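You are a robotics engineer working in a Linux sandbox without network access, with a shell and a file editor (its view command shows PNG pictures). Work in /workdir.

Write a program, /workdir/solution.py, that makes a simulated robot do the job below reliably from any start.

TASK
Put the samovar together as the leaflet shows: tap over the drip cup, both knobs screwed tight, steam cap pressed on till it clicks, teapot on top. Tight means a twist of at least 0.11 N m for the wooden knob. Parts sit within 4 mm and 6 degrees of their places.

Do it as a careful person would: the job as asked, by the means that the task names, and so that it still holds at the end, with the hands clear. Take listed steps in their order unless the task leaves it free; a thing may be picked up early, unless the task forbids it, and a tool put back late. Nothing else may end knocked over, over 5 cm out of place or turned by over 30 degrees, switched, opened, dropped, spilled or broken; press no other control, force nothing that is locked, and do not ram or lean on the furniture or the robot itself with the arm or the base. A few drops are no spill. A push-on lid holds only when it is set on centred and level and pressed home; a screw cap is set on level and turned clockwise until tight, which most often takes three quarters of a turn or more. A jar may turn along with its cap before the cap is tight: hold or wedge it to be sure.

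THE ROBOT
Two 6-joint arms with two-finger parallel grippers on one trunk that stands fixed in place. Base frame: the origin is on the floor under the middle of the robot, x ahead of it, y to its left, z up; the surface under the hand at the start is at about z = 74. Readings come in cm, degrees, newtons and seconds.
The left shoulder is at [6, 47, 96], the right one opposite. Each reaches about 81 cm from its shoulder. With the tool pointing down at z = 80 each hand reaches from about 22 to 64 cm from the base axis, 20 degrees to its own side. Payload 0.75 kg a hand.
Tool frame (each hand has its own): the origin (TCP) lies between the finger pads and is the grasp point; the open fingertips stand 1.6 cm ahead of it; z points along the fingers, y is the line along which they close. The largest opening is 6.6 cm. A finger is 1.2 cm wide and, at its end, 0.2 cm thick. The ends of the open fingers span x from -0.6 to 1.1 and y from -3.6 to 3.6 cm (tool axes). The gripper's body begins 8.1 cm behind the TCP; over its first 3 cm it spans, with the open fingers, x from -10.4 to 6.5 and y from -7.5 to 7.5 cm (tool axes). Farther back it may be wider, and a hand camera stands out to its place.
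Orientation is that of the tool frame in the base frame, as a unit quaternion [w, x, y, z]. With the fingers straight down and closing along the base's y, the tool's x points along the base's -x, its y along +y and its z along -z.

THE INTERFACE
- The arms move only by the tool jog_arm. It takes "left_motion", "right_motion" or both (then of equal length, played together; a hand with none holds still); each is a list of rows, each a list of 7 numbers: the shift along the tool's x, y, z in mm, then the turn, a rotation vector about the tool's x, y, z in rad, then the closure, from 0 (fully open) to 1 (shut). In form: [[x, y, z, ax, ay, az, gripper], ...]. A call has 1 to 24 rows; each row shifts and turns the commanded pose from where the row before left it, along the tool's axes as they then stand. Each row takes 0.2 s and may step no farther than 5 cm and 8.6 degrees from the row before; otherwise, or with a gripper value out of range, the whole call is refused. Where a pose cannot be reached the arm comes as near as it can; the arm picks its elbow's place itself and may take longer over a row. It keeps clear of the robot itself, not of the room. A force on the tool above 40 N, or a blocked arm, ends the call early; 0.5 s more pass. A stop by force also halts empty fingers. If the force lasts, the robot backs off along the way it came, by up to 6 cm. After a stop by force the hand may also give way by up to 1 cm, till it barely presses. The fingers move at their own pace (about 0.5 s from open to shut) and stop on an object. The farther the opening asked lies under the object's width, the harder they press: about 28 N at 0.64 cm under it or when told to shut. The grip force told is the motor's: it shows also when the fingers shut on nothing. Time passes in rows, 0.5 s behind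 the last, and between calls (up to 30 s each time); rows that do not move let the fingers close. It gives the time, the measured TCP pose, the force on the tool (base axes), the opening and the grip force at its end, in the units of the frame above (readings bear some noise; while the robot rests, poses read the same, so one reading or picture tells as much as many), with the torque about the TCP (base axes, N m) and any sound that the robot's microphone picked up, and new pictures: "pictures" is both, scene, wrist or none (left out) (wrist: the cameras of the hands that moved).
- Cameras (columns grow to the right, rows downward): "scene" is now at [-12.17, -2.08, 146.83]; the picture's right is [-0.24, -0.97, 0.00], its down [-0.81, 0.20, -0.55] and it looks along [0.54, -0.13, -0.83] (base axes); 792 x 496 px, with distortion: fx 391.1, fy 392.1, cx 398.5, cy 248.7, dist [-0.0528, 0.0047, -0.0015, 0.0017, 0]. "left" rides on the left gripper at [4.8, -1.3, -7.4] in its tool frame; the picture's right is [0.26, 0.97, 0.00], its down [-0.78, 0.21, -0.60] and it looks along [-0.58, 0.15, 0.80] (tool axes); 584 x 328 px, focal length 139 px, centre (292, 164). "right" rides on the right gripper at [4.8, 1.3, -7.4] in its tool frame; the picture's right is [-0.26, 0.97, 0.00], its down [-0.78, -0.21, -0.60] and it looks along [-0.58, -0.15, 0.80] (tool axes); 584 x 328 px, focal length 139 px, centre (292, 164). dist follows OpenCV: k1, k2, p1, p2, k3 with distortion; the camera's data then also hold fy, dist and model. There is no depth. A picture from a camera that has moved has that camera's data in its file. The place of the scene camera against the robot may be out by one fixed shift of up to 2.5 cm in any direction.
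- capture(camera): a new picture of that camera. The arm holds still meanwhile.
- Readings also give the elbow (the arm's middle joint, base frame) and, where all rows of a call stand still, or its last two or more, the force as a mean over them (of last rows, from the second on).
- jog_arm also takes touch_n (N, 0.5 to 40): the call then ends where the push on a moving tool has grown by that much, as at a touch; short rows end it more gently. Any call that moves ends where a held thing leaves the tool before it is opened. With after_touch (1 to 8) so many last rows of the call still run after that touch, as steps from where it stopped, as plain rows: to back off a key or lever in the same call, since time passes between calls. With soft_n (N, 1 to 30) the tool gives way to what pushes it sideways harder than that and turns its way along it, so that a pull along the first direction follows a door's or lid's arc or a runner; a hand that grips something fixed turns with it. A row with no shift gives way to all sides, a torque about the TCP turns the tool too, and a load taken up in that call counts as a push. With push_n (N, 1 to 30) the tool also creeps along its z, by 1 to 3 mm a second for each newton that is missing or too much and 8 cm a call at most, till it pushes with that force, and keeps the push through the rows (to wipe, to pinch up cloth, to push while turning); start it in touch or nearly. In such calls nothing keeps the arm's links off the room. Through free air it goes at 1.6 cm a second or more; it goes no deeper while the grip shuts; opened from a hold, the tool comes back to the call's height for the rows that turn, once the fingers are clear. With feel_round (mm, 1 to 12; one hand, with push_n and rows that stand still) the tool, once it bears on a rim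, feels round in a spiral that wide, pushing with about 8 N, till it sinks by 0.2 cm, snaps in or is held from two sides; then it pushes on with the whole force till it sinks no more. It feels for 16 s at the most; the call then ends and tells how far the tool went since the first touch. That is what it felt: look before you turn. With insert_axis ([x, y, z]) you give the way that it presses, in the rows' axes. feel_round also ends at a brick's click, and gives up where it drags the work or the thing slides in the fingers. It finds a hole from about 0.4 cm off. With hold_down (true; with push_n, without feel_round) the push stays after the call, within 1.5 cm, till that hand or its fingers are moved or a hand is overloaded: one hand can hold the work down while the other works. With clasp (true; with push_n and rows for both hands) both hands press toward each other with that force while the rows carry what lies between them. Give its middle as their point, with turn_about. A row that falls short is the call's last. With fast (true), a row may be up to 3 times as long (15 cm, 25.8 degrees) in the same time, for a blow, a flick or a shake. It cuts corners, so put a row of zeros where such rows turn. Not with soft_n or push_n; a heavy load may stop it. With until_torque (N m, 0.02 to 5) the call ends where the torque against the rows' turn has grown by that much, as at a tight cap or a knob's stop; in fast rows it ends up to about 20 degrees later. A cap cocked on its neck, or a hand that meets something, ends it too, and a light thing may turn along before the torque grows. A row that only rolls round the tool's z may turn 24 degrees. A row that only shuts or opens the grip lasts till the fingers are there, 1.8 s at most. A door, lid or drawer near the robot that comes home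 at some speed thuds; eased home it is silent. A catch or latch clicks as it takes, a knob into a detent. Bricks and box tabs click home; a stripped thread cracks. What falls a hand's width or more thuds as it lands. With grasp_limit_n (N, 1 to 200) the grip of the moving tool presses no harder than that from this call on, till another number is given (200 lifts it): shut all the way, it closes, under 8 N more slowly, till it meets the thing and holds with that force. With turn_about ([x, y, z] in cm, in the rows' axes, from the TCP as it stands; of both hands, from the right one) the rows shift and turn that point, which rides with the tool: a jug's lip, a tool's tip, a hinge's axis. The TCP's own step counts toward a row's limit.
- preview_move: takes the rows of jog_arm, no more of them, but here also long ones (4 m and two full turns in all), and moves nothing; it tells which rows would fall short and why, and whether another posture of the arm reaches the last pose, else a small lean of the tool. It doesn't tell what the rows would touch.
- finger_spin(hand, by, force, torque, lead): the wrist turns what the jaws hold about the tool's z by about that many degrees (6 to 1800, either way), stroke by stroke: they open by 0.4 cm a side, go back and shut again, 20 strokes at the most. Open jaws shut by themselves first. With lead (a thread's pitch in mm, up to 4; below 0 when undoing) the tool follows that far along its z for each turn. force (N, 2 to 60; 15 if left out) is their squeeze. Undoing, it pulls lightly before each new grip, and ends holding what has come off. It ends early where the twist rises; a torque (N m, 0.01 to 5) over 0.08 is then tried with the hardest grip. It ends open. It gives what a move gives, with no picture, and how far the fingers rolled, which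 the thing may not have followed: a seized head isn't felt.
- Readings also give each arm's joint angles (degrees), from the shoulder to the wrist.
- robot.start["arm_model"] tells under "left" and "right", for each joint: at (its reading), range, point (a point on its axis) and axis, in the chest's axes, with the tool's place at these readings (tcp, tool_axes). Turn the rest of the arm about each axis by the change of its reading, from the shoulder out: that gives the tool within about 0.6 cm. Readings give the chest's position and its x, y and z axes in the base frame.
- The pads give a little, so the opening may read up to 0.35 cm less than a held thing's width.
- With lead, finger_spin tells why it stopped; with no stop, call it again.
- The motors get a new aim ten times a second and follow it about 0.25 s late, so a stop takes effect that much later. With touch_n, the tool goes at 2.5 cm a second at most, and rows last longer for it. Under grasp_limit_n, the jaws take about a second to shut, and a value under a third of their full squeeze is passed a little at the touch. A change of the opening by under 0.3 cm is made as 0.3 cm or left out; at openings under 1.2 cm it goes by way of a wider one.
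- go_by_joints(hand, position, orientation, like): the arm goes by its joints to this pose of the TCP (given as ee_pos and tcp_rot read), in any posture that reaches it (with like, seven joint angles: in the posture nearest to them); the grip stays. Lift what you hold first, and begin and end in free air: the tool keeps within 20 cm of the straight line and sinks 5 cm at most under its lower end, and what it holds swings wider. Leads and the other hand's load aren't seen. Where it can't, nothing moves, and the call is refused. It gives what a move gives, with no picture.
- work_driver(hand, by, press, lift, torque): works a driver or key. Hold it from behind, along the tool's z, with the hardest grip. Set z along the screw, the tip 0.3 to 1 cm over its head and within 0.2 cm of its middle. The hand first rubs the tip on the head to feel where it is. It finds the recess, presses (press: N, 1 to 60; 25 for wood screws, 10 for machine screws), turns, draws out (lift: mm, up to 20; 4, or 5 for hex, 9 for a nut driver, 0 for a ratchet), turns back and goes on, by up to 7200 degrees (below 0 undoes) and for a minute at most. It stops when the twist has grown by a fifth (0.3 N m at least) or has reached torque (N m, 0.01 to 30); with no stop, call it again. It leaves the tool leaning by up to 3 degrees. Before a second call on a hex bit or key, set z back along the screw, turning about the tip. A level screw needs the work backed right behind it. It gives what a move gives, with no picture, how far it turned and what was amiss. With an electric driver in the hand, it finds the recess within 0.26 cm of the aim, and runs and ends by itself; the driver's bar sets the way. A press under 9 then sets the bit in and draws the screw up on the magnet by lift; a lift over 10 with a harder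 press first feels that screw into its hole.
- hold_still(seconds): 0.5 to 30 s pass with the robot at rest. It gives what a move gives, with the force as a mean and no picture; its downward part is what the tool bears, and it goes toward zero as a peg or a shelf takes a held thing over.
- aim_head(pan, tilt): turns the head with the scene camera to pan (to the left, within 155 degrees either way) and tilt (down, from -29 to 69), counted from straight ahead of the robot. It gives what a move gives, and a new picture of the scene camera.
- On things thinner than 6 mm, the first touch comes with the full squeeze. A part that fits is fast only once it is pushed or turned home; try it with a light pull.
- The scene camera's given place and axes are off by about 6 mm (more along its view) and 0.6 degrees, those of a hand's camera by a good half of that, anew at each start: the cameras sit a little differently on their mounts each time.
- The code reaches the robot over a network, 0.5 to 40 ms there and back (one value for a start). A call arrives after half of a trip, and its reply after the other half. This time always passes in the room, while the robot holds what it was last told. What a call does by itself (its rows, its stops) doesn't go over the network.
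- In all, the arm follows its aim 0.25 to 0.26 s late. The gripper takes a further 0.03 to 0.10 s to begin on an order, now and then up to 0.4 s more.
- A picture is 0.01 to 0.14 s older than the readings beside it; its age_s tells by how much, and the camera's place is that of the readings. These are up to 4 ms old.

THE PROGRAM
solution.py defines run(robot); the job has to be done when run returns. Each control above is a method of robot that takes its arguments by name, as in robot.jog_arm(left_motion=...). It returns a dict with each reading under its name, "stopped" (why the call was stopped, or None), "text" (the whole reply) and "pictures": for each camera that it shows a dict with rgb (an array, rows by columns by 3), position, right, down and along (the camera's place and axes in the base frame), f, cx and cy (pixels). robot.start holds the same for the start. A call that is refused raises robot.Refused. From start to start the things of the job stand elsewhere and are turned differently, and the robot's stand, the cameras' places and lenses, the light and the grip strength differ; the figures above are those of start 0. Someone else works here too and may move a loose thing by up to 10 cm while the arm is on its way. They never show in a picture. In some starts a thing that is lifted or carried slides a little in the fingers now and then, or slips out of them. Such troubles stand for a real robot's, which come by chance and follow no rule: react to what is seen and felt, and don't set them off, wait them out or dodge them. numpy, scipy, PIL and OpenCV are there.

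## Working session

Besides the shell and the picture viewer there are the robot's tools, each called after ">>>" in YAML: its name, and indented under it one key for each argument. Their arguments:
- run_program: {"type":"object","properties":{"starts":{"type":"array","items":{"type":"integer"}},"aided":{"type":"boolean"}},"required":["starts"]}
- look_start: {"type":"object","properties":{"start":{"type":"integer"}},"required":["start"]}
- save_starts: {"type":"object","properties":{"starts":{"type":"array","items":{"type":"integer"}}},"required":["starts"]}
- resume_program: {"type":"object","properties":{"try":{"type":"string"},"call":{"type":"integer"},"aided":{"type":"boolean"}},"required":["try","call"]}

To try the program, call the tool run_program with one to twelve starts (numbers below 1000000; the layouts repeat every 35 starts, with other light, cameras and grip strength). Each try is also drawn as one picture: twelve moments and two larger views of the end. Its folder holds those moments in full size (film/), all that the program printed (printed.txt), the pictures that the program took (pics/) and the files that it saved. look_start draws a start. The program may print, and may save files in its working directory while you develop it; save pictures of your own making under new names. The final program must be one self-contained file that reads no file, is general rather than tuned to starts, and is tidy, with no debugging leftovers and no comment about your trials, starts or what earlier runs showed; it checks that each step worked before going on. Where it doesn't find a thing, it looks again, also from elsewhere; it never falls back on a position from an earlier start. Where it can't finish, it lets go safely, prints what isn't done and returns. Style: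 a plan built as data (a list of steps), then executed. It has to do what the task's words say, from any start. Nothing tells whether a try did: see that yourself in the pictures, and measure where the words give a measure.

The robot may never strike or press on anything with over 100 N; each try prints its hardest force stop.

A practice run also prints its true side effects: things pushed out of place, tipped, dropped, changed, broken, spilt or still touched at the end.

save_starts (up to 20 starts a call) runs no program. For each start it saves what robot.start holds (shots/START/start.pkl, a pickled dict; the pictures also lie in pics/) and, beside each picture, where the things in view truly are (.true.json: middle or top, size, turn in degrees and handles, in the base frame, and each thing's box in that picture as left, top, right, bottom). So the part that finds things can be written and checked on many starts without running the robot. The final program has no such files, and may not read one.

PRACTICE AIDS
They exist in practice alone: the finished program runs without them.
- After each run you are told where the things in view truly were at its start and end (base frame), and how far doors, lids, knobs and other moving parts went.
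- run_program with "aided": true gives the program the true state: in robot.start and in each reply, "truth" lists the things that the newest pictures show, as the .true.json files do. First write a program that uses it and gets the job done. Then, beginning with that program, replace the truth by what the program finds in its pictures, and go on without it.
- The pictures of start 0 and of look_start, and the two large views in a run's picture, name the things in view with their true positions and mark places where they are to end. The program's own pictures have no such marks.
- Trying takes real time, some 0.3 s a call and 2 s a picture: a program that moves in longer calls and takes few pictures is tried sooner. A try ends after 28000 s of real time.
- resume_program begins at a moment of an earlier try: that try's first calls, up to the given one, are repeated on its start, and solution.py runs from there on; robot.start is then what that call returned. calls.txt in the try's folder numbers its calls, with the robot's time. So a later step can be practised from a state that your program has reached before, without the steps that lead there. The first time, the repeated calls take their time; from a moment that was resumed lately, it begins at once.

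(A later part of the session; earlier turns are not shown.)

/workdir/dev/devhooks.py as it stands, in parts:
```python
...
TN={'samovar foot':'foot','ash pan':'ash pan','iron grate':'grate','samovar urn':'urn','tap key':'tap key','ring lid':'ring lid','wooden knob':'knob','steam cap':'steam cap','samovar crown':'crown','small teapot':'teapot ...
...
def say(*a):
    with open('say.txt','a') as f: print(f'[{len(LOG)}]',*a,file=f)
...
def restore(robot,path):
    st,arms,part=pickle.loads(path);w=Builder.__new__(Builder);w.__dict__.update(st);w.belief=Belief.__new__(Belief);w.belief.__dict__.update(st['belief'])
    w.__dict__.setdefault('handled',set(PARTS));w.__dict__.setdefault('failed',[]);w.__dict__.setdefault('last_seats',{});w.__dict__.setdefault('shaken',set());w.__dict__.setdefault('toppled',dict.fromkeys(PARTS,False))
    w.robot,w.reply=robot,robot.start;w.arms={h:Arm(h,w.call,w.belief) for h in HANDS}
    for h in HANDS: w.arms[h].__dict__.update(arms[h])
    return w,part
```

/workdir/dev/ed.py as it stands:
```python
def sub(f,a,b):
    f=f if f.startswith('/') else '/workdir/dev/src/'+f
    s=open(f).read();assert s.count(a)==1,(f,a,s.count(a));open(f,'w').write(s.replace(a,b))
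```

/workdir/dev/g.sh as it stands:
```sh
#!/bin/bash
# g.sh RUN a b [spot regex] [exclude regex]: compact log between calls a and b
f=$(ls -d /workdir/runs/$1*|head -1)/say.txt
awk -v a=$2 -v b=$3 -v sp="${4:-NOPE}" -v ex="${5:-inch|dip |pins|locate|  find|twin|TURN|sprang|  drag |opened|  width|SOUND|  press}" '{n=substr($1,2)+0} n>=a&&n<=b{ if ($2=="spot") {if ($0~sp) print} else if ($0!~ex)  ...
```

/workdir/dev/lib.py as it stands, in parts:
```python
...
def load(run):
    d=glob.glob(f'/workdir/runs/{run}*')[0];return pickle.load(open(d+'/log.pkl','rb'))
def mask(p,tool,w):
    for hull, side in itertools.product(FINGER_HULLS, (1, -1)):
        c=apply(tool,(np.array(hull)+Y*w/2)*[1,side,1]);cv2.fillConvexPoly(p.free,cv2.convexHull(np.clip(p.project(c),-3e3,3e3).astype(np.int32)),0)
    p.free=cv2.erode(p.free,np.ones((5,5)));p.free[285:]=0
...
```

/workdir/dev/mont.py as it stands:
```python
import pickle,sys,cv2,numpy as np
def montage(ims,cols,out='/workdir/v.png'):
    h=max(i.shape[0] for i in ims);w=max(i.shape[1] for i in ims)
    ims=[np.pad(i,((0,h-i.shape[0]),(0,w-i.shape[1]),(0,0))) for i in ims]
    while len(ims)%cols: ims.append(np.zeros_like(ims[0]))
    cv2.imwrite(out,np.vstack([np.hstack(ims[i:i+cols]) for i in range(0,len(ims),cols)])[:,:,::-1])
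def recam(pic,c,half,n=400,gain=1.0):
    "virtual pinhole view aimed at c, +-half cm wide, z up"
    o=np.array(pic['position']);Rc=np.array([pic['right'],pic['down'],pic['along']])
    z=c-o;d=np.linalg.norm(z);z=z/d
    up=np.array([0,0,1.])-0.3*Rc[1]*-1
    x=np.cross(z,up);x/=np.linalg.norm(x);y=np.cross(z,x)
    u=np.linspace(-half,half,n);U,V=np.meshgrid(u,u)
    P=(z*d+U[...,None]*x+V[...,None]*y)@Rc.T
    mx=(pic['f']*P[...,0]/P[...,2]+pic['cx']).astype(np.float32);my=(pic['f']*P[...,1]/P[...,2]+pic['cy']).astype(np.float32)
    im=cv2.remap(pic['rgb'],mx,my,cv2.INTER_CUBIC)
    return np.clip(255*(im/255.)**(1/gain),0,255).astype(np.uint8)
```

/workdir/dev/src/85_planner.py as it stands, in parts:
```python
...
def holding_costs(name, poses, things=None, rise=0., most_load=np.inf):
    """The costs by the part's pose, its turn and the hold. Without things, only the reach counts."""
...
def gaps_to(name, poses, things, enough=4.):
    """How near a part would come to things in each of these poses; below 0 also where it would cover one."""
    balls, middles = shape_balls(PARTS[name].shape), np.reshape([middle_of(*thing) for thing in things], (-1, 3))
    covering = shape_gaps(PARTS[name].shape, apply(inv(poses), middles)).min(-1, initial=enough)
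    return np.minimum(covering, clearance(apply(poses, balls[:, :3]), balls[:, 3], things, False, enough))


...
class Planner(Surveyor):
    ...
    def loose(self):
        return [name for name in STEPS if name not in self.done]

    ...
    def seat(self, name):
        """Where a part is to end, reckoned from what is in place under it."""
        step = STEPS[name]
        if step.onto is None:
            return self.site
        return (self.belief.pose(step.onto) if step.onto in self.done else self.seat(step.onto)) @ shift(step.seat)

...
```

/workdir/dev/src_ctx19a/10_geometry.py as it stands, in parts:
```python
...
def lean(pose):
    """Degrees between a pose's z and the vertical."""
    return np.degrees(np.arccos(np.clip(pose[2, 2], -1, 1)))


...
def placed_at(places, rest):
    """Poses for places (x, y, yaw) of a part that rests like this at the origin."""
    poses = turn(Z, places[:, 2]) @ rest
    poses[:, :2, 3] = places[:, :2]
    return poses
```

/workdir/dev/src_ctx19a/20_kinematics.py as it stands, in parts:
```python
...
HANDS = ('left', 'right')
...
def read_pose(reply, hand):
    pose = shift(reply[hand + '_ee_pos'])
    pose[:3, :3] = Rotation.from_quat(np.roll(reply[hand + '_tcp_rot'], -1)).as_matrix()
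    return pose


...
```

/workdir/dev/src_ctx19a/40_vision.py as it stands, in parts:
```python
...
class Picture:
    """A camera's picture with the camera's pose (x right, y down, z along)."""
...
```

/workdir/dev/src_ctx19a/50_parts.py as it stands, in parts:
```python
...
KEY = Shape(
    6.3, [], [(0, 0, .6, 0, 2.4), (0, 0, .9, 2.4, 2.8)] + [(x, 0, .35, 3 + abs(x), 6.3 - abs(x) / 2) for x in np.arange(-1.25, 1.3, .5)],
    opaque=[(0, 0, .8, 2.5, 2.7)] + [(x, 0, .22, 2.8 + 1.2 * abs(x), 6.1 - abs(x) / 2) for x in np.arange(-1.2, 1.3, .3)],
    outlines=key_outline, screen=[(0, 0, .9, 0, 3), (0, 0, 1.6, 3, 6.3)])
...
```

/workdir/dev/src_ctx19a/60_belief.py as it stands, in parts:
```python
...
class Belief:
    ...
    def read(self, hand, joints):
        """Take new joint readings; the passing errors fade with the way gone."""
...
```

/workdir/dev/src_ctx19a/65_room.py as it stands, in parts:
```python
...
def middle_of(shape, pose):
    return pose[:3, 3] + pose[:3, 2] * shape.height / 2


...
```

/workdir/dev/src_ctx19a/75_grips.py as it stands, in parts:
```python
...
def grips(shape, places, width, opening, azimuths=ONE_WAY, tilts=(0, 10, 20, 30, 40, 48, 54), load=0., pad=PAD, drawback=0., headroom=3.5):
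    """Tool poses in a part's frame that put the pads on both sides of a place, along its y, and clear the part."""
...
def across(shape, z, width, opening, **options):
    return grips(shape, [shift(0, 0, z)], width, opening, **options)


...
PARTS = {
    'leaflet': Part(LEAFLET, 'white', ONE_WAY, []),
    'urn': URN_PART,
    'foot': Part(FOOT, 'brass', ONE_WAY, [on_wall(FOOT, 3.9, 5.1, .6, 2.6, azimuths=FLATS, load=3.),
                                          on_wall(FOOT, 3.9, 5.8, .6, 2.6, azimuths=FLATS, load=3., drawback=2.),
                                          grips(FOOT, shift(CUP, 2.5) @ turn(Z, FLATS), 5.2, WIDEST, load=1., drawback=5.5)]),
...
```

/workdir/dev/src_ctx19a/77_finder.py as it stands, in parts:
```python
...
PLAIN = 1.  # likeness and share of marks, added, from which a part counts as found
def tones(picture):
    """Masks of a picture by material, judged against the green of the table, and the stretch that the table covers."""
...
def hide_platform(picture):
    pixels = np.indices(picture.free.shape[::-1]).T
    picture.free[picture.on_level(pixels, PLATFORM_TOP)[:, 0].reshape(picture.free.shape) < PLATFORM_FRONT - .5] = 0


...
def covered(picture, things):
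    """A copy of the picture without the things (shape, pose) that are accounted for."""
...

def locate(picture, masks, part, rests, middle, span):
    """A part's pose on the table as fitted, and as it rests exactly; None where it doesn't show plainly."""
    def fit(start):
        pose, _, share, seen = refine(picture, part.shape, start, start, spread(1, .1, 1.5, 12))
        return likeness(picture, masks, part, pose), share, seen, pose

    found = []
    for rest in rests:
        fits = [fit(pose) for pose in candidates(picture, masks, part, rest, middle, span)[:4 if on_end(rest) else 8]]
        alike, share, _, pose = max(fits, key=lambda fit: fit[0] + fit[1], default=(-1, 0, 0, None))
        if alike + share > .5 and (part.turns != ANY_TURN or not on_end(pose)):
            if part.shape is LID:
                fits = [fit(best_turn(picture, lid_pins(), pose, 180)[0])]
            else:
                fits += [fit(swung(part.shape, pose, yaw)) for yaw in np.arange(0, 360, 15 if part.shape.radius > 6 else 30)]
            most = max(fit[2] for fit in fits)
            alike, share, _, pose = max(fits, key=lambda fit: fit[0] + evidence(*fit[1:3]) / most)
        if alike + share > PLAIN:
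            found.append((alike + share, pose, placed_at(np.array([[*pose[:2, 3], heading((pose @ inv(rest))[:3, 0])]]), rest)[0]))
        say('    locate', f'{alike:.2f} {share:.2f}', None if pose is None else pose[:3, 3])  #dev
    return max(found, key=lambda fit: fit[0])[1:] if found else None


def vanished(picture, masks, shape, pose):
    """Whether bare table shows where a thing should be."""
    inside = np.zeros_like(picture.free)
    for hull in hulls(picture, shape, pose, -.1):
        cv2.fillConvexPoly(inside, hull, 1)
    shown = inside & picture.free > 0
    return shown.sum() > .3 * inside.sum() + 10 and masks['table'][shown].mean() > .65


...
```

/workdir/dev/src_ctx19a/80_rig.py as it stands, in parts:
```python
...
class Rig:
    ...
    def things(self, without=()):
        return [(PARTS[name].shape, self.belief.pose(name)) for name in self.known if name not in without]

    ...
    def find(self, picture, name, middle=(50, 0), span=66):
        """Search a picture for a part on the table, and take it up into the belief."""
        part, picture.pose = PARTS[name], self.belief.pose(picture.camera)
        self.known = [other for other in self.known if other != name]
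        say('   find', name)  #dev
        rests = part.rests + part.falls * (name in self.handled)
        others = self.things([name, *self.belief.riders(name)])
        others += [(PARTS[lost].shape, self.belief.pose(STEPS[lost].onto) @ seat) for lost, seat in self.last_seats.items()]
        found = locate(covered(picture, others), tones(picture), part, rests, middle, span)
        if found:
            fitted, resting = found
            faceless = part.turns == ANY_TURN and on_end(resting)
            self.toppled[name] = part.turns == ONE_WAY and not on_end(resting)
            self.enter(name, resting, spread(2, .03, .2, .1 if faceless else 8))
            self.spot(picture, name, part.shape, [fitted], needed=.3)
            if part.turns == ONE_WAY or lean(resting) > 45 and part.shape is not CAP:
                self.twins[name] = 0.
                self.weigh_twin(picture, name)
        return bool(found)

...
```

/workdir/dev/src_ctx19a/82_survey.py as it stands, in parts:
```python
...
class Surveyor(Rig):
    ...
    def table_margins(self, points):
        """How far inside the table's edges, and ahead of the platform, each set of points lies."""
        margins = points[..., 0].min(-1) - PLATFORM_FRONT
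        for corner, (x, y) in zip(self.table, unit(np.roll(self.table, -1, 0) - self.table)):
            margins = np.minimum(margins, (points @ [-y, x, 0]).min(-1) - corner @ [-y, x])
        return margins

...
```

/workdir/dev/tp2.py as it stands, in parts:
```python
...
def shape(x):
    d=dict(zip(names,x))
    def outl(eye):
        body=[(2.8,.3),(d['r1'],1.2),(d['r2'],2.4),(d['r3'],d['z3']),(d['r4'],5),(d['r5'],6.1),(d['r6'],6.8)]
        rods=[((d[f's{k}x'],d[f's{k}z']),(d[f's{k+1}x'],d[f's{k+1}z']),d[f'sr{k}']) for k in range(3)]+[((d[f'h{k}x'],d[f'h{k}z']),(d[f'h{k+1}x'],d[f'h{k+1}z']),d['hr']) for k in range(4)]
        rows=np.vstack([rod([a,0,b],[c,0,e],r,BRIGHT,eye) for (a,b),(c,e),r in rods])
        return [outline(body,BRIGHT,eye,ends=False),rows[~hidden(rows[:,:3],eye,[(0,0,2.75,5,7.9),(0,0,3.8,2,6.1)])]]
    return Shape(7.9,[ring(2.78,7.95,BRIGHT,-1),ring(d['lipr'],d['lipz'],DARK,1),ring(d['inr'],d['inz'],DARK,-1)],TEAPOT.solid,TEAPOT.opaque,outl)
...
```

```bash
cd /workdir/dev; grep -v "#dev" src/82_survey.py; grep "tap key" ../runs/065_start325/say.txt | sed -n 1,44p | sed 's/\[ */[/g; s/  */ /g; s/ \]/]/g' | cut -c1-160
```

```text
# ---------------------------------------------------------------- survey

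# Places of the tool, pointing down, and the headings in which the left hand looks from them; the right one
# takes their mirror images. The second lot serves only while a part is missing.
VANTAGES = [[(31, 22, 100, -90), (40, 32, 101, 0)], [(32, 16, 100, 90), (50, 22, 102, -100), (44, 20, 102, 120), (28, 4, 101, 0)]]
RESTING_ARM = Shape(50, [], [(0, 0, 17, 0, 50)])


class Surveyor(Rig):
    """Moves the arms through free air, and finds the parts and the table's edges."""

    def __init__(self, robot):
        super().__init__(robot)
        self.table = np.zeros((0, 2))

    def missing(self):
        return [name for name in PARTS if name not in self.known and name != 'leaflet']

    def need_all(self):
        """Insist that no part is missing, for the hand might run into it."""
        if self.missing():
            raise Trouble('not in sight: ' + ', '.join(self.missing()))

    def park(self, hand):
        if abs(self.arms[hand].joints - PARKED[hand]).max() > 5:
            self.go_alone(hand, PARKED[hand])

    def overlook(self, name=None):
        """Look with the head, with both arms out of its view."""
        for hand in HANDS:
            self.park(hand)
        return self.look('scene', name)

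    def go(self, hand, joints):
        """Bring an arm to these readings on a clear path, with the other arm parked."""
        other = HANDS[hand == 'left']
        self.park(other)
        self.go_alone(hand, joints, [(RESTING_ARM, shift(20, SHOULDERS[other][1], 100))])

    def go_alone(self, hand, joints, extra=()):
        arm, balls, errors = self.arms[hand], hand_balls(self.reply[hand + '_width']), self.belief.flaws[hand][LASTING]
        held = [name for name in self.belief.riders(hand) if name in self.known]
        for name in held:
            own = shape_balls(PARTS[name].shape)
            balls = np.vstack([balls, np.c_[apply(inv(arm.tool) @ self.belief.pose(name), own[:, :3]), own[:, 3]]])
        route = Route(hand, arm.joints + errors, joints + errors, balls, arm.load, self.things(held) + list(extra))
        way = held and route.safe_way(lambda tools: self.risk(held[0], tools)) or route.short_way()
        if not way:
            raise Trouble(f'no clear path for the {hand} arm')
        arm.travel([stretch - errors for stretch in way])

    def table_margins(self, points):
        """How far inside the table's edges, and ahead of the platform, each set of points lies."""
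        margins = points[..., 0].min(-1) - PLATFORM_FRONT
        for corner, (x, y) in zip(self.table, unit(np.roll(self.table, -1, 0) - self.table)):
            margins = np.minimum(margins, (points @ [-y, x, 0]).min(-1) - corner @ [-y, x])
        return margins

    def risk(self, name, tools):
        """How bad a fall of the held part would be from each tool pose: from high up, near the table's edge, onto something."""
        shape, places = PARTS[name].shape, (tools @ self.belief.offsets[name])[..., None, :3, 3]
        heights = (places[..., 0, 2] - TABLE).clip(0)
        onto_things = clearance(places * [1, 1, 0] + Z * (TABLE + 2), np.array([min(shape.radius, 8)]), self.things([name]), False) < 1
        return 1 + heights / 4 + 8 * np.exp(-self.table_margins(places).clip(-5) / (4 + heights / 3)) + 2 * onto_things

    def wake(self):
        """Bring the arms out of the head's view, and turn it to the table."""
        for hand in HANDS:
            self.calibrate(hand, self.robot.start['pictures'][hand])
            self.arms[hand].jump(PARKED[hand])
        head = Picture(self.call('aim_head', pan=0, tilt=50)['pictures']['scene'])
        self.belief.enter('scene camera', head.pose, spread(1.3, 1.3, .6, .6))

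    def note_leaflet(self, picture):
        picture.pose = self.belief.pose(picture.camera)
        pose = locate_leaflet(picture, tones(picture))
        if pose is not None:
            self.enter('leaflet', pose, spread(1, .1, .1, 2))

    def note_table(self, picture, reach):
        picture.pose = self.belief.pose(picture.camera)
        points = np.vstack([self.table, table_points(picture, tones(picture), reach)])
        self.table = cv2.convexHull(points.astype(np.float32))[:, 0].astype(float)

    def scan(self, picture):
        self.study(picture)
        for name in self.missing():
            self.find(picture, name)

    def survey(self):
        """Look with the head, then with the hands, till every part is found; one that was left on its seat may still be there."""
        first = not len(self.table)
        if first:
            self.wake()
        for hand in HANDS:
            self.park(hand)
        pictures = [self.picture('scene')]
        if first:
            self.note_leaflet(pictures[0])
        self.scan(pictures[0])
        for places, hand in itertools.product(VANTAGES, HANDS):
            side = np.sign(SHOULDERS[hand][1])
            for x, y, z, yaw in places:
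                joints = solve(hand, shift(x, y * side, z) @ turn(Z, yaw * side) @ DOWN)
                wanted = self.missing() or first and places is VANTAGES[0]
                if wanted and clearance(*arm_balls(hand, joints, hand_balls(WIDEST)), self.things()) > 3:
                    self.go(hand, joints)
                    pictures.append(self.picture(hand))
                    self.scan(pictures[-1])
                    self.note_table(pictures[-1], 1.7)
        if first:
            self.note_leaflet(pictures[0])
            self.note_table(pictures[0], 2.1)
        for name in self.missing():
            if name in self.last_seats:
                print(f'The {name} shows nowhere else, so it is taken to be on its seat.')
                self.enter(name, self.last_seats[name], spread(.6, .05, 1, 6), STEPS[name].onto)
        self.need_all()
[4] find tap key
[4] spot tap key ok d99 sh0.83 n99/99 sur0.1 [-0.01 -0.03 0.02] [0.2 0.1 -3.] true-fit [1.02 -1.26 -0.07] yaw 178 tilt 0
[97] spot tap key ok d17 sh0.77 n91/91 sur0.6 [0.01 0.06 -0.13] [0. -0.2 -1.1] true-fit [0.61 -0.17 0.08] yaw 178 tilt 0
[99] spot tap key ok d14 sh0.77 n87/86 sur0.5 [-0.01 0.08 -0.09] [0.1 -0.1 -0.2] true-fit [0.61 -0.18 0.04] yaw 177 tilt 0
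[108] spot tap key BAD d23 sh0.14 n109/109 sur0.2 [0.02 -0.19 0.14] [-0.1 0.2 0.] true-fit [-3.84 -5.91 1.16] yaw -18 tilt 99
[110] spot tap key BAD d22 sh0.13 n109/109 sur0.3 [0.17 -0.07 -0.06] [0.1 -0.1 0.2] true-fit [-4. -6.03 1.36] yaw -18 tilt 99
[119] spot tap key BAD d24 sh0.10 n83/88 sur2.0 [-0.2 -0.43 0.33] [-0.3 0.5 -0.2] true-fit [-3.61 -5.67 0.97] yaw -18 tilt 99
[122] spot tap key BAD d24 sh0.12 n108/108 sur0.0 [-0.06 -0.02 0.04] [0. 0.1 -0.1] true-fit [-3.75 -6.08 1.26] yaw -18 tilt 99
[124] spot tap key BAD d23 sh0.16 n93/89 sur5.9 [0.25 0.34 -0.56] [0.1 -1.3 0.3] true-fit [-4.1 -6.43 1.86] yaw -18 tilt 99
[131] spot tap key BAD d22 sh0.15 n108/108 sur3.3 [0.22 0.29 -0.46] [0.2 -0.8 0.3] true-fit [-4.05 -6.38 1.76] yaw -18 tilt 99
[134] spot tap key BAD d19 sh0.02 n99/99 sur0.2 [-0.03 -0.05 0.04] [0.1 -0. -0.6] true-fit [-3.86 -6.05 1.26] yaw -17 tilt 99
[134] VANISHED tap key
[134] find tap key
[145] TROUBLE not in sight: tap key
[150] find tap key
[150] spot tap key ok d93 sh0.42 n96/96 sur0.0 [-0. 0.03 -0.] [-0. 0.1 0.8] true-fit [3.69 -0.71 1.3] yaw 112 tilt 99
[466] STEP tap key t 686.0
[466] LEG tap key left cost 2.2 True [25. 44. 74.] -> [25. 3. 83.] yaw -96 lean 0 tilt 10
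[470] spot tap key BAD d20 sh0.02 n76/75 sur2.3 [0.14 0.24 0.01] [-0.2 0. 7.4] true-fit [3.44 -1.13 1.28] yaw 105 tilt 99
[470] VANISHED tap key
[470] find tap key
[470] spot tap key BAD d20 sh0.26 n75/75 sur0.0 [0.01 -0.01 -0.] [0.1 -0.1 -0.9] true-fit [2.8 -2.62 1.29] yaw 144 tilt 99
[470] TROUBLE the tap key has moved
[472] STEP tap key t 697.7
[472] LEG tap key left cost 2.2 True [25. 46. 74.] -> [25. 3. 84.] yaw 84 lean 0 tilt 10
[476] spot tap key BAD d19 sh0.22 n91/91 sur1.3 [0.45 -0.48 0.] [-0.1 0.1 15.3] true-fit [2.35 -2.15 1.29] yaw 128 tilt 99
[476] spot tap key BAD d19 sh0.23 n93/91 sur0.7 [0.46 -0.47 0.] [-0. 0. 15.6] true-fit [2.35 -2.16 1.29] yaw 127 tilt 99
[476] spot tap key BAD d19 sh0.23 n91/91 sur1.3 [0.46 -0.47 0.] [-0. 0.1 15.3] true-fit [2.35 -2.16 1.29] yaw 128 tilt 99
[476] find tap key
[476] TROUBLE the tap key does not show where it was
[481] STEP tap key t 723.0
[482] find tap key
[482] spot tap key ok d93 sh0.41 n96/96 sur0.0 [-0.01 0.02 -0.] [-0. 0.1 -0.5] true-fit [3.57 -0.9 1.29] yaw 113 tilt 99
[482] LEG tap key left cost 4.2 True [25. 44. 74.] -> [25. 3. 83.] yaw -96 lean 0 tilt 10
[485] spot tap key BAD d20 sh0.00 n75/75 sur0.0 [0. 0. -0.] [-0. 0. 0.1] true-fit [3.57 -0.92 1.29] yaw 113 tilt 99
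[485] VANISHED tap key
[485] find tap key
[485] spot tap key BAD d20 sh0.27 n76/76 sur0.0 [-0.01 -0. 0.] [0. -0.1 0.2] true-fit [2.83 -2.64 1.29] yaw -35 tilt 99
[485] TROUBLE the tap key has moved
[487] STEP tap key t 732.6
[487] LEG tap key left cost 3.8 True [25. 46. 74.] -> [25. 3. 83.] yaw 84 lean 0 tilt 0
[490] spot tap key BAD d20 sh0.31 n79/82 sur0.1 [-0.08 0.62 -0.01] [-0.1 0.2 -0.1] true-fit [2.9 -3.26 1.3] yaw -35 tilt 99
[490] spot tap key BAD d20 sh0.33 n79/81 sur0.2 [-0.04 0.63 -0.] [-0.2 0.3 3.6] true-fit [2.85 -3.27 1.3] yaw -39 tilt 99
[490] spot tap key BAD d20 sh0.32 n81/81 sur0.2 [-0.04 0.62 -0.] [-0.1 0.3 -0.9] true-fit [2.86 -3.26 1.29] yaw -34 tilt 99
```

```bash
cd /workdir/dev; cat > tr2.py <<'E'
import glob,re,collections
st=collections.defaultdict(list)
for f in sorted(glob.glob('/workdir/runs/0[4-6]*/say.txt')):
    leg=None;pr=[];snap=False
    for l in open(f):
        if ' LEG steam cap' in l: leg=l;pr=[];snap=False
        if leg and '  press' in l: pr.append(float(l.split()[2]))
        if leg and ('placed steam cap' in l and 'True' in leg or 'does not click' in l):
            t=int(leg.split()[-1]); st[t//10*10].append((f.split('/')[-2][-3:],'does' not in l,round(max(pr,default=0))));leg=None
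for t in sorted(st): print(t,len(st[t]),'fail',[(a,c) for a,b,c in st[t] if not b],'force',sorted(c for a,b,c in st[t] if b))
E
python3 tr2.py; ./g.sh 064_start316 745 800 "steam cap" "inch|pins|locate|  find|twin|TURN|turn" | cut -c1-150 | head -70
```

```text
0 40 fail [('243', 0), ('243', 0)] force [11, 11, 12, 12, 12, 13, 13, 13, 13, 14, 14, 15, 15, 15, 16, 16, 16, 16, 16, 17, 17, 17, 18, 18, 18, 18, 19, 19, 19, 19, 20, 20, 20, 21, 21, 22, 24, 33]
10 22 fail [('253', 33), ('316', 9)] force [12, 13, 14, 14, 14, 15, 15, 16, 17, 17, 18, 18, 19, 19, 19, 19, 19, 20, 20, 20]
20 13 fail [('231', 33)] force [12, 12, 13, 13, 14, 14, 15, 17, 17, 17, 18, 19]
30 25 fail [('299', 35)] force [0, 10, 13, 14, 14, 15, 16, 16, 16, 16, 17, 17, 17, 18, 18, 18, 18, 19, 19, 20, 20, 21, 21, 24]
40 11 fail [('245', 14), ('315', 13), ('331', 17)] force [15, 16, 17, 17, 18, 19, 20, 23]
50 2 fail [('243', 0)] force [16]
[745] dip 1.0 1.13 F -0.74
[745] poke [0. 0.] True [0.03 -0.06 0.3 -0.65 0.33 -0.34] T c [33.8, 3.0, 94.0] tilt 1 yaw -33.0 be [-0.67 0.09 0.12]
[745] sunk 0.55
[745] down [0.03 -0.06 0.3 -0.65 0.33 -0.34]
[747] opened [-0.07 -0.07 0.49 -0.5 0.73 -0.01]
[749] JUMP REFUSED urn 4.12996402320314
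[749] spot steam cap BAD d15 sh0.30 n48/48 sur0.2 [-0.02 0.09 0.] [0.2 0.2 -0.] tf [0.72 -0.31 0.16] yaw -3 tilt 0
[754] dip 0.2 0.28 F -1.44
[755] dip 0.4 0.34 F 1.6
[756] dip 0.6 0.56 F -0.18
[757] dip 0.8 0.69 F 1.55
[758] dip 1.0 0.75 F -0.57
[759] dip 1.2 0.91 F 0.48
[760] dip 1.4 1.25 F 1.49
[761] dip 1.6 1.33 F 0.24
[762] dip 1.8 1.36 F 2.22
[763] dip 2.0 1.35 F 4.11
[764] dip 2.2 1.37 F 4.78
[765] press 9.44 95.98179760091305 [2.1, 3.3, 9.4] [-0.02 -0.04 -0.81]
[768] TROUBLE the steam cap does not click
[770] STEP steam cap t 1172.4
[770] LEG steam cap left cost 3.2 True [33. 3. 93.] -> [33. 3. 93.] yaw -60 lean 0 tilt 0
[778] spot steam cap BAD d16 sh0.41 n45/50 sur0.2 [-0.06 0.05 -0.02] [0.2 0.3 -0.1] tf [0.79 -0.16 0.18] yaw -4 tilt 0
[780] spot steam cap BAD d13 sh0.33 n50/49 sur0.0 [-0.02 -0.03 0.01] [0. 0. 0.] tf [0.77 -0.12 0.17] yaw -4 tilt 0
[780] spot steam cap BAD d14 sh0.53 n34/49 sur1.0 [-0.15 -0.09 -0.85] [5.3 -3.4 0.1] tf [0.91 -0.06 1.03] yaw -4 tilt 0
[782] pick steam cap left miss [0.02 0. -0.09 -0. 0. -0.] [-58.96 34.24 60.51 1.09 83.11 91.07] T c [33.8, 2.9, 94.0] tilt 0 yaw -34.0 be [-0.76 0.15 
[784] width 1.74
[787] spot steam cap BAD d11 sh0.43 n18/20 sur0.4 [-0.07 0.01 -0.08] [0.9 -0.4 -0.] tf [0.8 -0.1 0.21] yaw -4 tilt 0
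[787] spot steam cap BAD d11 sh0.47 n18/20 sur0.3 [-0.12 -0.03 -0.23] [1. -0.7 0.] tf [0.85 -0.05 0.35] yaw -4 tilt 0
[787] spot steam cap ok d11 sh0.69 n34/36 sur0.4 [0.06 0.02 0.16] [0.1 -1.2 -0.] tf [0.67 -0.11 -0.04] yaw -4 tilt 0
[787] in hand [0.03 -0. -0.08 0.25 0.76 -0.07] T c [33.8, 2.8, 96.8] tilt 0 yaw -34.0 be [-0.71 0.08 -0.07]
[787] safe way True
[789] spot steam cap BAD d11 sh0.43 n19/19 sur0.3 [-0.03 0.02 -0.11] [0.3 -0.9 -0.] tf [0.8 -0.17 0.25] yaw -4 tilt 1
[789] spot steam cap BAD d11 sh0.45 n19/19 sur0.2 [-0.09 0.01 -0.23] [0.1 -1. 0.] tf [0.85 -0.15 0.37] yaw -4 tilt 1
[789] spot steam cap ok d11 sh0.62 n34/34 sur0.2 [0.06 0.02 0.09] [0.2 -0.6 -0.] tf [0.71 -0.16 0.05] yaw -4 tilt 1
[791] spot steam cap BAD d11 sh0.37 n20/19 sur0.2 [-0.04 0.01 -0.11] [0.1 -0.5 0.] tf [0.79 -0.07 0.25] yaw -4 tilt 1
[791] spot steam cap BAD d11 sh0.43 n19/19 sur0.2 [-0.12 -0. -0.28] [0.1 -0.6 0.] tf [0.87 -0.06 0.41] yaw -4 tilt 1
[791] spot steam cap BAD d11 sh0.58 n34/34 sur0.1 [0.02 -0. 0.07] [-0.2 0.4 -0.] tf [0.73 -0.06 0.06] yaw -4 tilt 1
[791] spot steam cap ok d11 sh0.58 n34/34 sur0.0 [0.03 0. 0.09] [-0.2 0.4 -0.] tf [0.72 -0.06 0.04] yaw -4 tilt 1
[792] settled [0.04 -0.05 1.3 -0.66 -0.19 0.07] T c [33.8, 2.9, 95.2] tilt 1 yaw -64.0 be [-0.72 0.06 -0.09]
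[793] dip 0.2 0.19 F -0.56
[794] dip 0.4 0.39 F 0.2
[795] dip 0.6 0.59 F -0.12
[796] dip 0.8 0.62 F 1.06
[797] dip 1.0 1.02 F -0.33
[797] poke [0. 0.] True [-0.01 0.04 0.28 0.27 0.33 0.12] T c [33.8, 2.9, 94.1] tilt 1 yaw -64.0 be [-0.76 0.15 -0.01]
[797] sunk 0.57
[797] down [-0.01 0.04 0.28 0.27 0.33 0.12]
[799] opened [-0.03 -0.01 -0.16 -0.29 0.84 -0.12]
```

```bash
cd /workdir/dev; cp -r src src_ctx20a; cat lib.py; cat devhooks.py | head -80; cat build.sh; cat ed.py
```

```text
import glob,sys
for f in sorted(glob.glob('/workdir/dev/src/*.py'))+['/workdir/dev/devhooks.py']: exec(compile(open(f).read(),f,'exec'))
from mont import montage
def say(*a): pass
SH={n:(KNOB if n=='knob' else PARTS[n].shape) for n in TN.values()}
def load(run):
    d=glob.glob(f'/workdir/runs/{run}*')[0];return pickle.load(open(d+'/log.pkl','rb'))
def mask(p,tool,w):
    for hull, side in itertools.product(FINGER_HULLS, (1, -1)):
        c=apply(tool,(np.array(hull)+Y*w/2)*[1,side,1]);cv2.fillConvexPoly(p.free,cv2.convexHull(np.clip(p.project(c),-3e3,3e3).astype(np.int32)),0)
    p.free=cv2.erode(p.free,np.ones((5,5)));p.free[285:]=0
def truecam(r,h,P0,mount,skip=()):
    p=Picture(r['pictures'][h],P0.copy());mask(p,P0@inv(mount),r[h+'_width'])
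    A=[(SH[TN[t['name']]],tpose(t),t) for t in r['truth'] if t['name'] in TN]
    T=[(s,g) for s,g,t in A if t['tilt'] in (0,92) and norm(g[:3,3]-P0[:3,3])<60 and TN[t['name']] not in skip]
    def marks():
        L=[placed_marks(p,s,g,[(a,b) for a,b,_ in A if b is not g]) for s,g in T];return [np.concatenate(x) for x in zip(*L)]
    if not T or len(marks()[0])<60: return None
    for reach,blur in ((9,2.5),(7,2.),(5,1.5),(4,1.5),(3,1.),(2,.7),(1.5,.7),(1.5,.7)):
        P,px,nr,ti=marks();off,pl=edge_offsets(p,px,nr,ti,reach,blur);J=-pixel_slopes(p,P,nr,p.pose[:3,3]);e=off*.4
        for _ in range(5):
            w=pl/(1+(e/(.3*reach))**2)**2;H=J.T*w@J+np.diag([1,1,1,300,300,300]);d=np.linalg.solve(H,J.T*w@off);e=off-J@d
        p.pose=nudge(p.pose,d)
    return p.pose,(pl*np.exp(-(e/.8)**2)).mean(),len(P),H
def mounts(LOGV,start):
    r=pickle.load(open(f'/workdir/shots/{start%35}/start.pkl','rb'))
    M={}
    for i,name,camera,cp,pose,_,_,_ in LOGV:
        if name in HANDS: M[name]=inv(pose)@cp
    return M
import pickle,sys,traceback
np.set_printoptions(precision=2,suppress=True,linewidth=200)
LOG=[];VIEWS=[];TRUTH={}
TN={'samovar foot':'foot','ash pan':'ash pan','iron grate':'grate','samovar urn':'urn','tap key':'tap key','ring lid':'ring lid','wooden knob':'knob','steam cap':'steam cap','samovar crown':'crown','small teapot':'teapot','small teapot lid':'teapot lid','key block':'key block'}
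TOFF={'foot':[0,5.9,0],'urn':[0,3.8,0],'teapot':[-.045,0,0]}
TH={'foot':6.2,'ash pan':2,'grate':2.8,'urn':17.8,'tap key':6.3,'ring lid':3.4,'knob':3.6,'steam cap':2.1,'crown':4.5,'teapot':7.9,'teapot lid':3.3,'key block':2.2}
def say(*a):
    with open('say.txt','a') as f: print(f'[{len(LOG)}]',*a,file=f)
def tpose(t):
    n=TN[t['name']]
    if t['tilt']>45: return shift(t['centre'])@turn(Z,t['yaw'])@turn(Y,t['tilt'])@shift(0,0,-TH[n]/2)
    return shift(t['centre'])@turn(Z,t['yaw'])@shift(TOFF.get(n,[0,0,0]))@shift(0,0,-TH[n]/2)
def record(rig,control,arguments):
    r=rig.reply;LOG.append((control,arguments if control!='jog_arm' else None,{**{k:v for k,v in r.items() if k!='arm_model'},'aims':{h:a.aim for h,a in getattr(rig,'arms',{}).items()}}))
    if r['stopped']: say('STOPPED',control,r['stopped'])
    for l in r['text'].split('\n'):
        if 'sound' in l or 'hear' in l or 'microphone' in l: say('SOUND',l)
def record_shot(rig,shot):
    rig.reply={**rig.reply,**shot};record(rig,'capture',None)
def true_of(rig,name):
    n='knob' if 'knob' in name else name
    c=[t for t in rig.reply.get('truth',[]) if TN.get(t['name'])==n]
    if c: return min(c,key=lambda t:norm(tpose(t)[:3,3]-rig.belief.pose(name)[:3,3]))
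def overlay(p,shape,pose,n=300,screens=()):
    half=max(shape.radius,shape.height/2)*1.15+.8
    c=pose[:3,3]+pose[:3,2]*shape.height*.6;o=p.pose[:3,3]
    z=unit(c-o);d=norm(c-o);x=unit(np.cross(p.pose[:3,1],z));y=np.cross(z,x)
    u=np.linspace(-half,half,n);U,V=np.meshgrid(u,u)
    im=cv2.remap(p.rgb,p.project(c+U[...,None]*x+V[...,None]*y).astype(np.float32),None,cv2.INTER_CUBIC)
    im=np.clip(255*(np.maximum(im,0)/255)**.75,0,255).astype(np.uint8)
    P,px,nr,ti=placed_marks(p,shape,pose,screens)
    if len(P):
        off,pl=edge_offsets(p,px,nr,ti,1.5,.7)
        for Q,a,b in zip(P-o,off,pl):
            uv=(np.array([Q@x,Q@y])/(Q@z)*d/half+1)*(n-1)/2
            cv2.circle(im,tuple(np.rint(np.clip(uv,-999,999)*4).astype(int)),5,(0,0,255) if b>.3 and abs(a)<.7 else (255,0,0),-1,cv2.LINE_AA,2)
    return im
def trace_spot(rig,picture,camera,name,shape,screens,pose,step,share,seen,count,surprise,good):
    t=true_of(rig,name) if name not in HANDS else None
    d=norm(pose[:3,3]-picture.pose[:3,3])
    say('    spot',name.ljust(11),'ok ' if good else 'BAD',f'd{d:.0f} sh{share:.2f} n{seen}/{count} sur{surprise:.1f}',step[:3],np.degrees(step[3:]).round(1),'' if t is None else f"true-fit {tpose(t)[:3,3]-pose[:3,3]} yaw {wrap(t['yaw']-heading(pose[:3,0])):.0f} tilt {t['tilt']}")
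    VIEWS.append((len(LOG),name,camera,picture.pose.copy(),pose.copy(),[(n,rig.belief.pose(n)) for n in rig.known if n!=name],good,share))
def dump():
    pickle.dump((LOG,VIEWS),open('log.pkl','wb'))
def true_gap(w,name):
    t=true_of(w,name)
    if not t: return ''
    return f"TRUE z {t['foot_top_z']} c {t['centre']} tilt {t['tilt']} yaw {t['yaw']} belief-err {w.belief.pose(name)[:3,3]-tpose(t)[:3,3]}"
def checkpoint(w,step):
    say('STEP',step.part,'t',w.reply['time'])
    st={k:v for k,v in w.__dict__.items() if k not in ('robot','arms','reply')}
    arms={h:{k:v for k,v in a.__dict__.items() if k not in ('call','belief')} for h,a in w.arms.items()}
    with open(f'ck{len(LOG)}.pkl','wb') as f: pickle.dump(({**st,'belief':w.belief.__dict__,'held':None},arms,step.part),f)
def restore(robot,path):
    st,arms,part=pickle.loads(path);w=Builder.__new__(Builder);w.__dict__.update(st);w.belief=Belief.__new__(Belief);w.belief.__dict__.update(st['belief'])
    w.__dict__.setdefault('handled',set(PARTS));w.__dict__.setdefault('failed',[]);w.__dict__.setdefault('last_seats',{});w.__dict__.setdefault('shaken',set());w.__dict__.setdefault('toppled',dict.fromkeys(PARTS,False))
    w.robot,w.reply=robot,robot.start;w.arms={h:Arm(h,w.call,w.belief) for h in HANDS}
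    for h in HANDS: w.arms[h].__dict__.update(arms[h])
    return w,part
#!/bin/bash
# dev build: all modules + hooks + optional experiment file
cd /workdir/dev
{ for f in src/*.py; do cat $f; echo; echo; done; cat devhooks.py; [ -n "$1" ] && cat "$@"; } > /workdir/solution.py
python3 -c "import ast;ast.parse(open('/workdir/solution.py').read())"
def sub(f,a,b):
    f=f if f.startswith('/') else '/workdir/dev/src/'+f
    s=open(f).read();assert s.count(a)==1,(f,a,s.count(a));open(f,'w').write(s.replace(a,b))
```

```bash
cd /workdir/dev; cat > tr3.py <<'E'
exec(open('lib.py').read())
import re,time
src=open('src/77_finder.py').read();src=src[src.index('def locate('):src.index('def vanished')]
src=src.replace('def locate(','def locate2(').replace('if alike + share > PLAIN:','if pose is not None:').replace('return max(found, key=lambda fit: fit[0])[1:] if found else None','return max(found, key=lambda fit: fit[0]) if found else (0,np.eye(4),np.eye(4))')
exec('\n'.join(l for l in src.split('\n') if '#dev' not in l))
for run in sys.argv[2:]:
    L,V=load(run);seen=set();cnt={}
    for i,nm,camera,cp,pose,others,good,share in V:
        if i in seen or nm in HANDS: continue
        seen.add(i);r=L[i-1][2];h=camera.split()[0]
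        if h not in r.get('pictures',{}): continue
        bel=dict(others);bel[nm]=pose
        for name in sys.argv[1].split(','):
            t=[t for t in r.get('truth',[]) if TN.get(t['name'])==name]
            if not t or t[0]['foot_top_z'][0]>74.3: continue
            t=t[0];d=norm(np.array(t['centre'])-cp[:3,3])
            if h!='scene' and d>25+3*PARTS[name].shape.radius: continue
            key=(name,h=='scene',t['tilt']>20)
            if cnt.get(key,0)>=(4 if t['tilt']>20 else 2) or len(bel)<10: continue
            cnt[key]=cnt.get(key,0)+1
            p=Picture(r['pictures'][h],cp.copy());p.camera=camera
            if h!='scene': mask(p,cp@inv(Picture(r['pictures'][h]).pose)@read_pose(r,h),r[h+'_width'])
            hide_platform(p);q=covered(p,[(PARTS[n].shape,P) for n,P in bel.items() if n!=name]);m=tones(p)
            a=locate2(q,m,PARTS[name],PARTS[name].rests,t['centre'][:2],8);b=locate2(q,m,PARTS[name],PARTS[name].falls,t['centre'][:2],8)
            print(run[-3:],i,name,h,'d%.0f'%d,'tilt',t['tilt'],'up %.2f fall %.2f'%(a[0],b[0]),'lean %.0f'%lean(b[2]),(middle_of(PARTS[name].shape,b[2])-t['centre']).round(1) if t['tilt']>20 else '')
    del L,V
E
time python3 tr3.py "tap key" 065_start325; time python3 tr3.py "tap key,steam cap,teapot" 065_start321 065_start322 065_start327 065_start328
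```

```text
325 94 tap key scene d97 tilt 0 up 1.53 fall 1.26 lean 100 
325 97 tap key left d14 tilt 0 up 1.72 fall 0.96 lean 100 
325 99 tap key left d12 tilt 0 up 1.24 fall 0.75 lean 75 
325 105 tap key left d12 tilt 99 up 0.32 fall 1.39 lean 100 [-0.5 -0.1  0. ]
325 108 tap key left d27 tilt 99 up 0.00 fall 1.22 lean 100 [ 0.1 -0.3  0. ]
325 110 tap key left d26 tilt 99 up 0.00 fall 1.15 lean 100 [-0.4 -0.5  0. ]
325 119 tap key left d28 tilt 99 up 0.00 fall 1.28 lean 100 [-0.5 -0.   0. ]
325 149 tap key scene d95 tilt 99 up 1.05 fall 1.58 lean 100 [-0.4 -0.   0. ]
325 150 tap key scene d95 tilt 99 up 1.08 fall 1.60 lean 100 [-0.4 -0.   0. ]
325 481 tap key scene d95 tilt 99 up 1.07 fall 1.60 lean 100 [-0.3  0.2  0. ]
325 482 tap key scene d95 tilt 99 up 1.06 fall 1.57 lean 100 [-0.3  0.2  0. ]
321 14 teapot right d40 tilt 0 up 0.00 fall 0.00 lean 0 
321 17 teapot right d36 tilt 0 up 1.58 fall 1.24 lean 67 
321 50 tap key left d16 tilt 0 up 1.71 fall 0.97 lean 75 
321 50 steam cap left d27 tilt 0 up 0.00 fall 0.00 lean 0 
321 52 tap key left d14 tilt 0 up 1.68 fall 1.03 lean 75 
321 52 steam cap left d25 tilt 0 up 0.00 fall 0.00 lean 0 
321 409 tap key scene d97 tilt 0 up 1.72 fall 1.21 lean 100 
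321 409 steam cap scene d87 tilt 0 up 1.70 fall 1.65 lean 136 
321 409 teapot scene d104 tilt 0 up 1.61 fall 1.19 lean 67 
321 636 steam cap scene d87 tilt 0 up 1.71 fall 1.70 lean 136 
321 636 teapot scene d104 tilt 0 up 1.61 fall 1.16 lean 106 
322 14 teapot right d33 tilt 0 up 0.00 fall 0.00 lean 0 
322 17 teapot right d32 tilt 0 up 1.47 fall 1.06 lean 67 
322 71 tap key left d26 tilt 0 up 0.00 fall 0.00 lean 0 
322 71 steam cap left d16 tilt 0 up 1.44 fall 1.22 lean 136 
322 73 tap key left d24 tilt 0 up 0.00 fall 0.00 lean 0 
322 73 steam cap left d14 tilt 0 up 1.56 fall 1.24 lean 180 
322 468 steam cap scene d86 tilt 0 up 1.51 fall 1.58 lean 136 
322 468 teapot scene d94 tilt 0 up 1.54 fall 1.19 lean 106 
322 608 steam cap scene d86 tilt 0 up 1.48 fall 1.58 lean 136 
322 608 teapot scene d94 tilt 0 up 1.55 fall 1.20 lean 106 
327 14 teapot right d35 tilt 0 up 0.00 fall 0.00 lean 0 
327 17 teapot right d34 tilt 0 up 1.57 fall 1.23 lean 106 
327 34 steam cap left d27 tilt 0 up 0.00 fall 0.00 lean 0 
327 36 steam cap left d26 tilt 0 up 0.00 fall 0.00 lean 0 
327 103 tap key left d29 tilt 0 up 0.00 fall 0.00 lean 0 
327 105 tap key left d27 tilt 0 up 0.00 fall 0.00 lean 0 
327 333 steam cap scene d108 tilt 0 up 1.72 fall 1.49 lean 180 
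327 333 teapot scene d93 tilt 0 up 1.64 fall 1.16 lean 106 
327 763 teapot scene d93 tilt 0 up 1.64 fall 1.16 lean 106 
328 14 teapot right d38 tilt 0 up 1.51 fall 1.36 lean 67 
328 17 teapot right d34 tilt 0 up 1.57 fall 1.29 lean 106 
328 20 steam cap right d16 tilt 0 up 0.00 fall 0.00 lean 0 
328 22 steam cap right d15 tilt 0 up 0.00 fall 0.00 lean 0 
328 92 tap key left d28 tilt 0 up 0.00 fall 0.00 lean 0 
328 94 tap key left d28 tilt 0 up 0.00 fall 0.00 lean 0 
328 266 tap key scene d101 tilt 0 up 1.44 fall 1.23 lean 75 
328 266 steam cap scene d85 tilt 0 up 1.39 fall 1.47 lean 136 
328 266 teapot scene d101 tilt 0 up 1.58 fall 1.17 lean 67 
328 368 steam cap scene d85 tilt 0 up 1.46 fall 1.52 lean 136 
328 368 teapot scene d101 tilt 0 up 1.58 fall 1.16 lean 67 
real	0m8.189s
user	0m9.325s
sys	0m0.164s

real	1m14.351s
user	1m17.292s
sys	0m0.495s
```

```bash
cd /workdir/dev; cat > e_.py <<'E'
from ed import sub
sub('80_rig.py','''        """Search a picture for a part on the table, and take it up into the belief."""
''','''        """Search a picture for a part on the table, and take it up into the belief.

        One that was handled may have fallen over, and so may the slender key at any time after it was first seen.
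        """
''')
sub('80_rig.py',"part.falls * (name in self.handled)","part.falls * (name in self.handled or part.shape is KEY and name in self.belief.parents)")
E
python3 e_.py; grep -n "parents" src/60_belief.py | head
cat > tr4.py <<'E'
exec(open('lib.py').read())
class R: start={}
name=sys.argv[1]
def variants():
    yield 'now',PARTS[name]
    P=PARTS[name]
    if name=='tap key':
        yield 'more',P._replace(grips=[P.grips[0],across(KEY, 4.5, 3.2, 5., azimuths=(90,), tilts=(48, 54, 75, 100, 125, 140, 152), pad=np.array([.3, 0, 1.25]), drawback=4.)])
V=list(variants());rng=np.random.default_rng(1);res=[]
for d in sorted(glob.glob('/workdir/runs/065_start*')):
    for ck in sorted(glob.glob(d+'/ck*.pkl'),key=lambda f:int(f.split('ck')[-1][:-4])):
        w,part=restore(R,open(ck,'rb').read())
        if part==name: break
    else: continue
    U=w.belief.pose('urn');A=w.belief.pose(name)[:2,3];B=w.seat(name)[:2,3];th=w.things([name])
    rests=[r for r in PARTS[name].rests+PARTS[name].falls if lean(r)>45]
    n=0
    while n<40:
        c=A+(B-A)*rng.uniform(.2,1.)+rng.normal(0,6,2);rest=rests[0]
        P=placed_at(np.array([[*c,rng.uniform(0,360)]]),rest)[0]
        if gaps_to(name,P[None],th)[0]<0 or w.table_margins(P[None,:3,3])<1: continue
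        n+=1;row=[norm(middle_of(PARTS[name].shape,P)[:2]-U[:2,3]),middle_of(PARTS[name].shape,P)[0]]
        for lab,pp in V:
            PARTS[name]=pp;row.append(np.isfinite(holding_costs(name,P[None],w.things(w.loose())).min()))
        res.append(row)
res=np.array(res)
print([(l,[len(g.tools) for g in p.grips]) for l,p in V])
for a,b in ((0,10),(10,13),(13,16),(16,20),(20,25),(25,99)):
    m=(res[:,0]>a)&(res[:,0]<=b);print(a,b,m.sum(),res[m,2:].mean(0).round(2))
print('all',res[:,2:].mean(0).round(2),'near platform',(res[:,1]<24).sum(),res[res[:,1]<24,2:].mean(0).round(2))
E
for n in "tap key" "first knob" "steam cap"; do python3 tr4.py "$n"; done
```

```text
14:        self.slots, self.parents, self.offsets, self.joints = {}, {}, {}, {}
30:        self.parents[name], self.offsets[name] = parent, offset
33:        for table in (self.slots, self.parents, self.offsets):
38:        return [rider for child, parent in self.parents.items() if parent == name for rider in [child, *self.riders(child)]]
42:        axes = np.kron(np.eye(2), self.pose(self.parents[name])[:3, :3])
81:        return self.pose(self.parents[name]) @ self.offsets[name]
90:            parent = self.pose(self.parents[name])
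91:            out, pose = self.slopes(self.parents[name], origin), parent @ self.offsets[name]
111:        self.offsets[name], self.parents[name] = inv(frame) @ self.pose(name), parent
[('now', [15, 6]), ('more', [15, 14])]
0 10 14 [0. 0.]
10 13 70 [0.07 0.1 ]
13 16 76 [0.11 0.22]
16 20 102 [0.23 0.34]
20 25 103 [0.48 0.57]
25 99 115 [0.6  0.71]
all [0.32 0.42] near platform 49 [0.   0.06]
[('now', [21, 2])]
0 10 12 [0.]
10 13 42 [0.19]
13 16 54 [0.81]
16 20 66 [0.91]
20 25 80 [1.]
25 99 146 [1.]
all [0.84] near platform 2 [1.]
[('now', [19, 4, 2])]
0 10 65 [0.06]
10 13 116 [0.12]
13 16 75 [0.64]
16 20 53 [0.75]
20 25 43 [0.91]
25 99 48 [1.]
all [0.48] near platform 12 [0.08]
```

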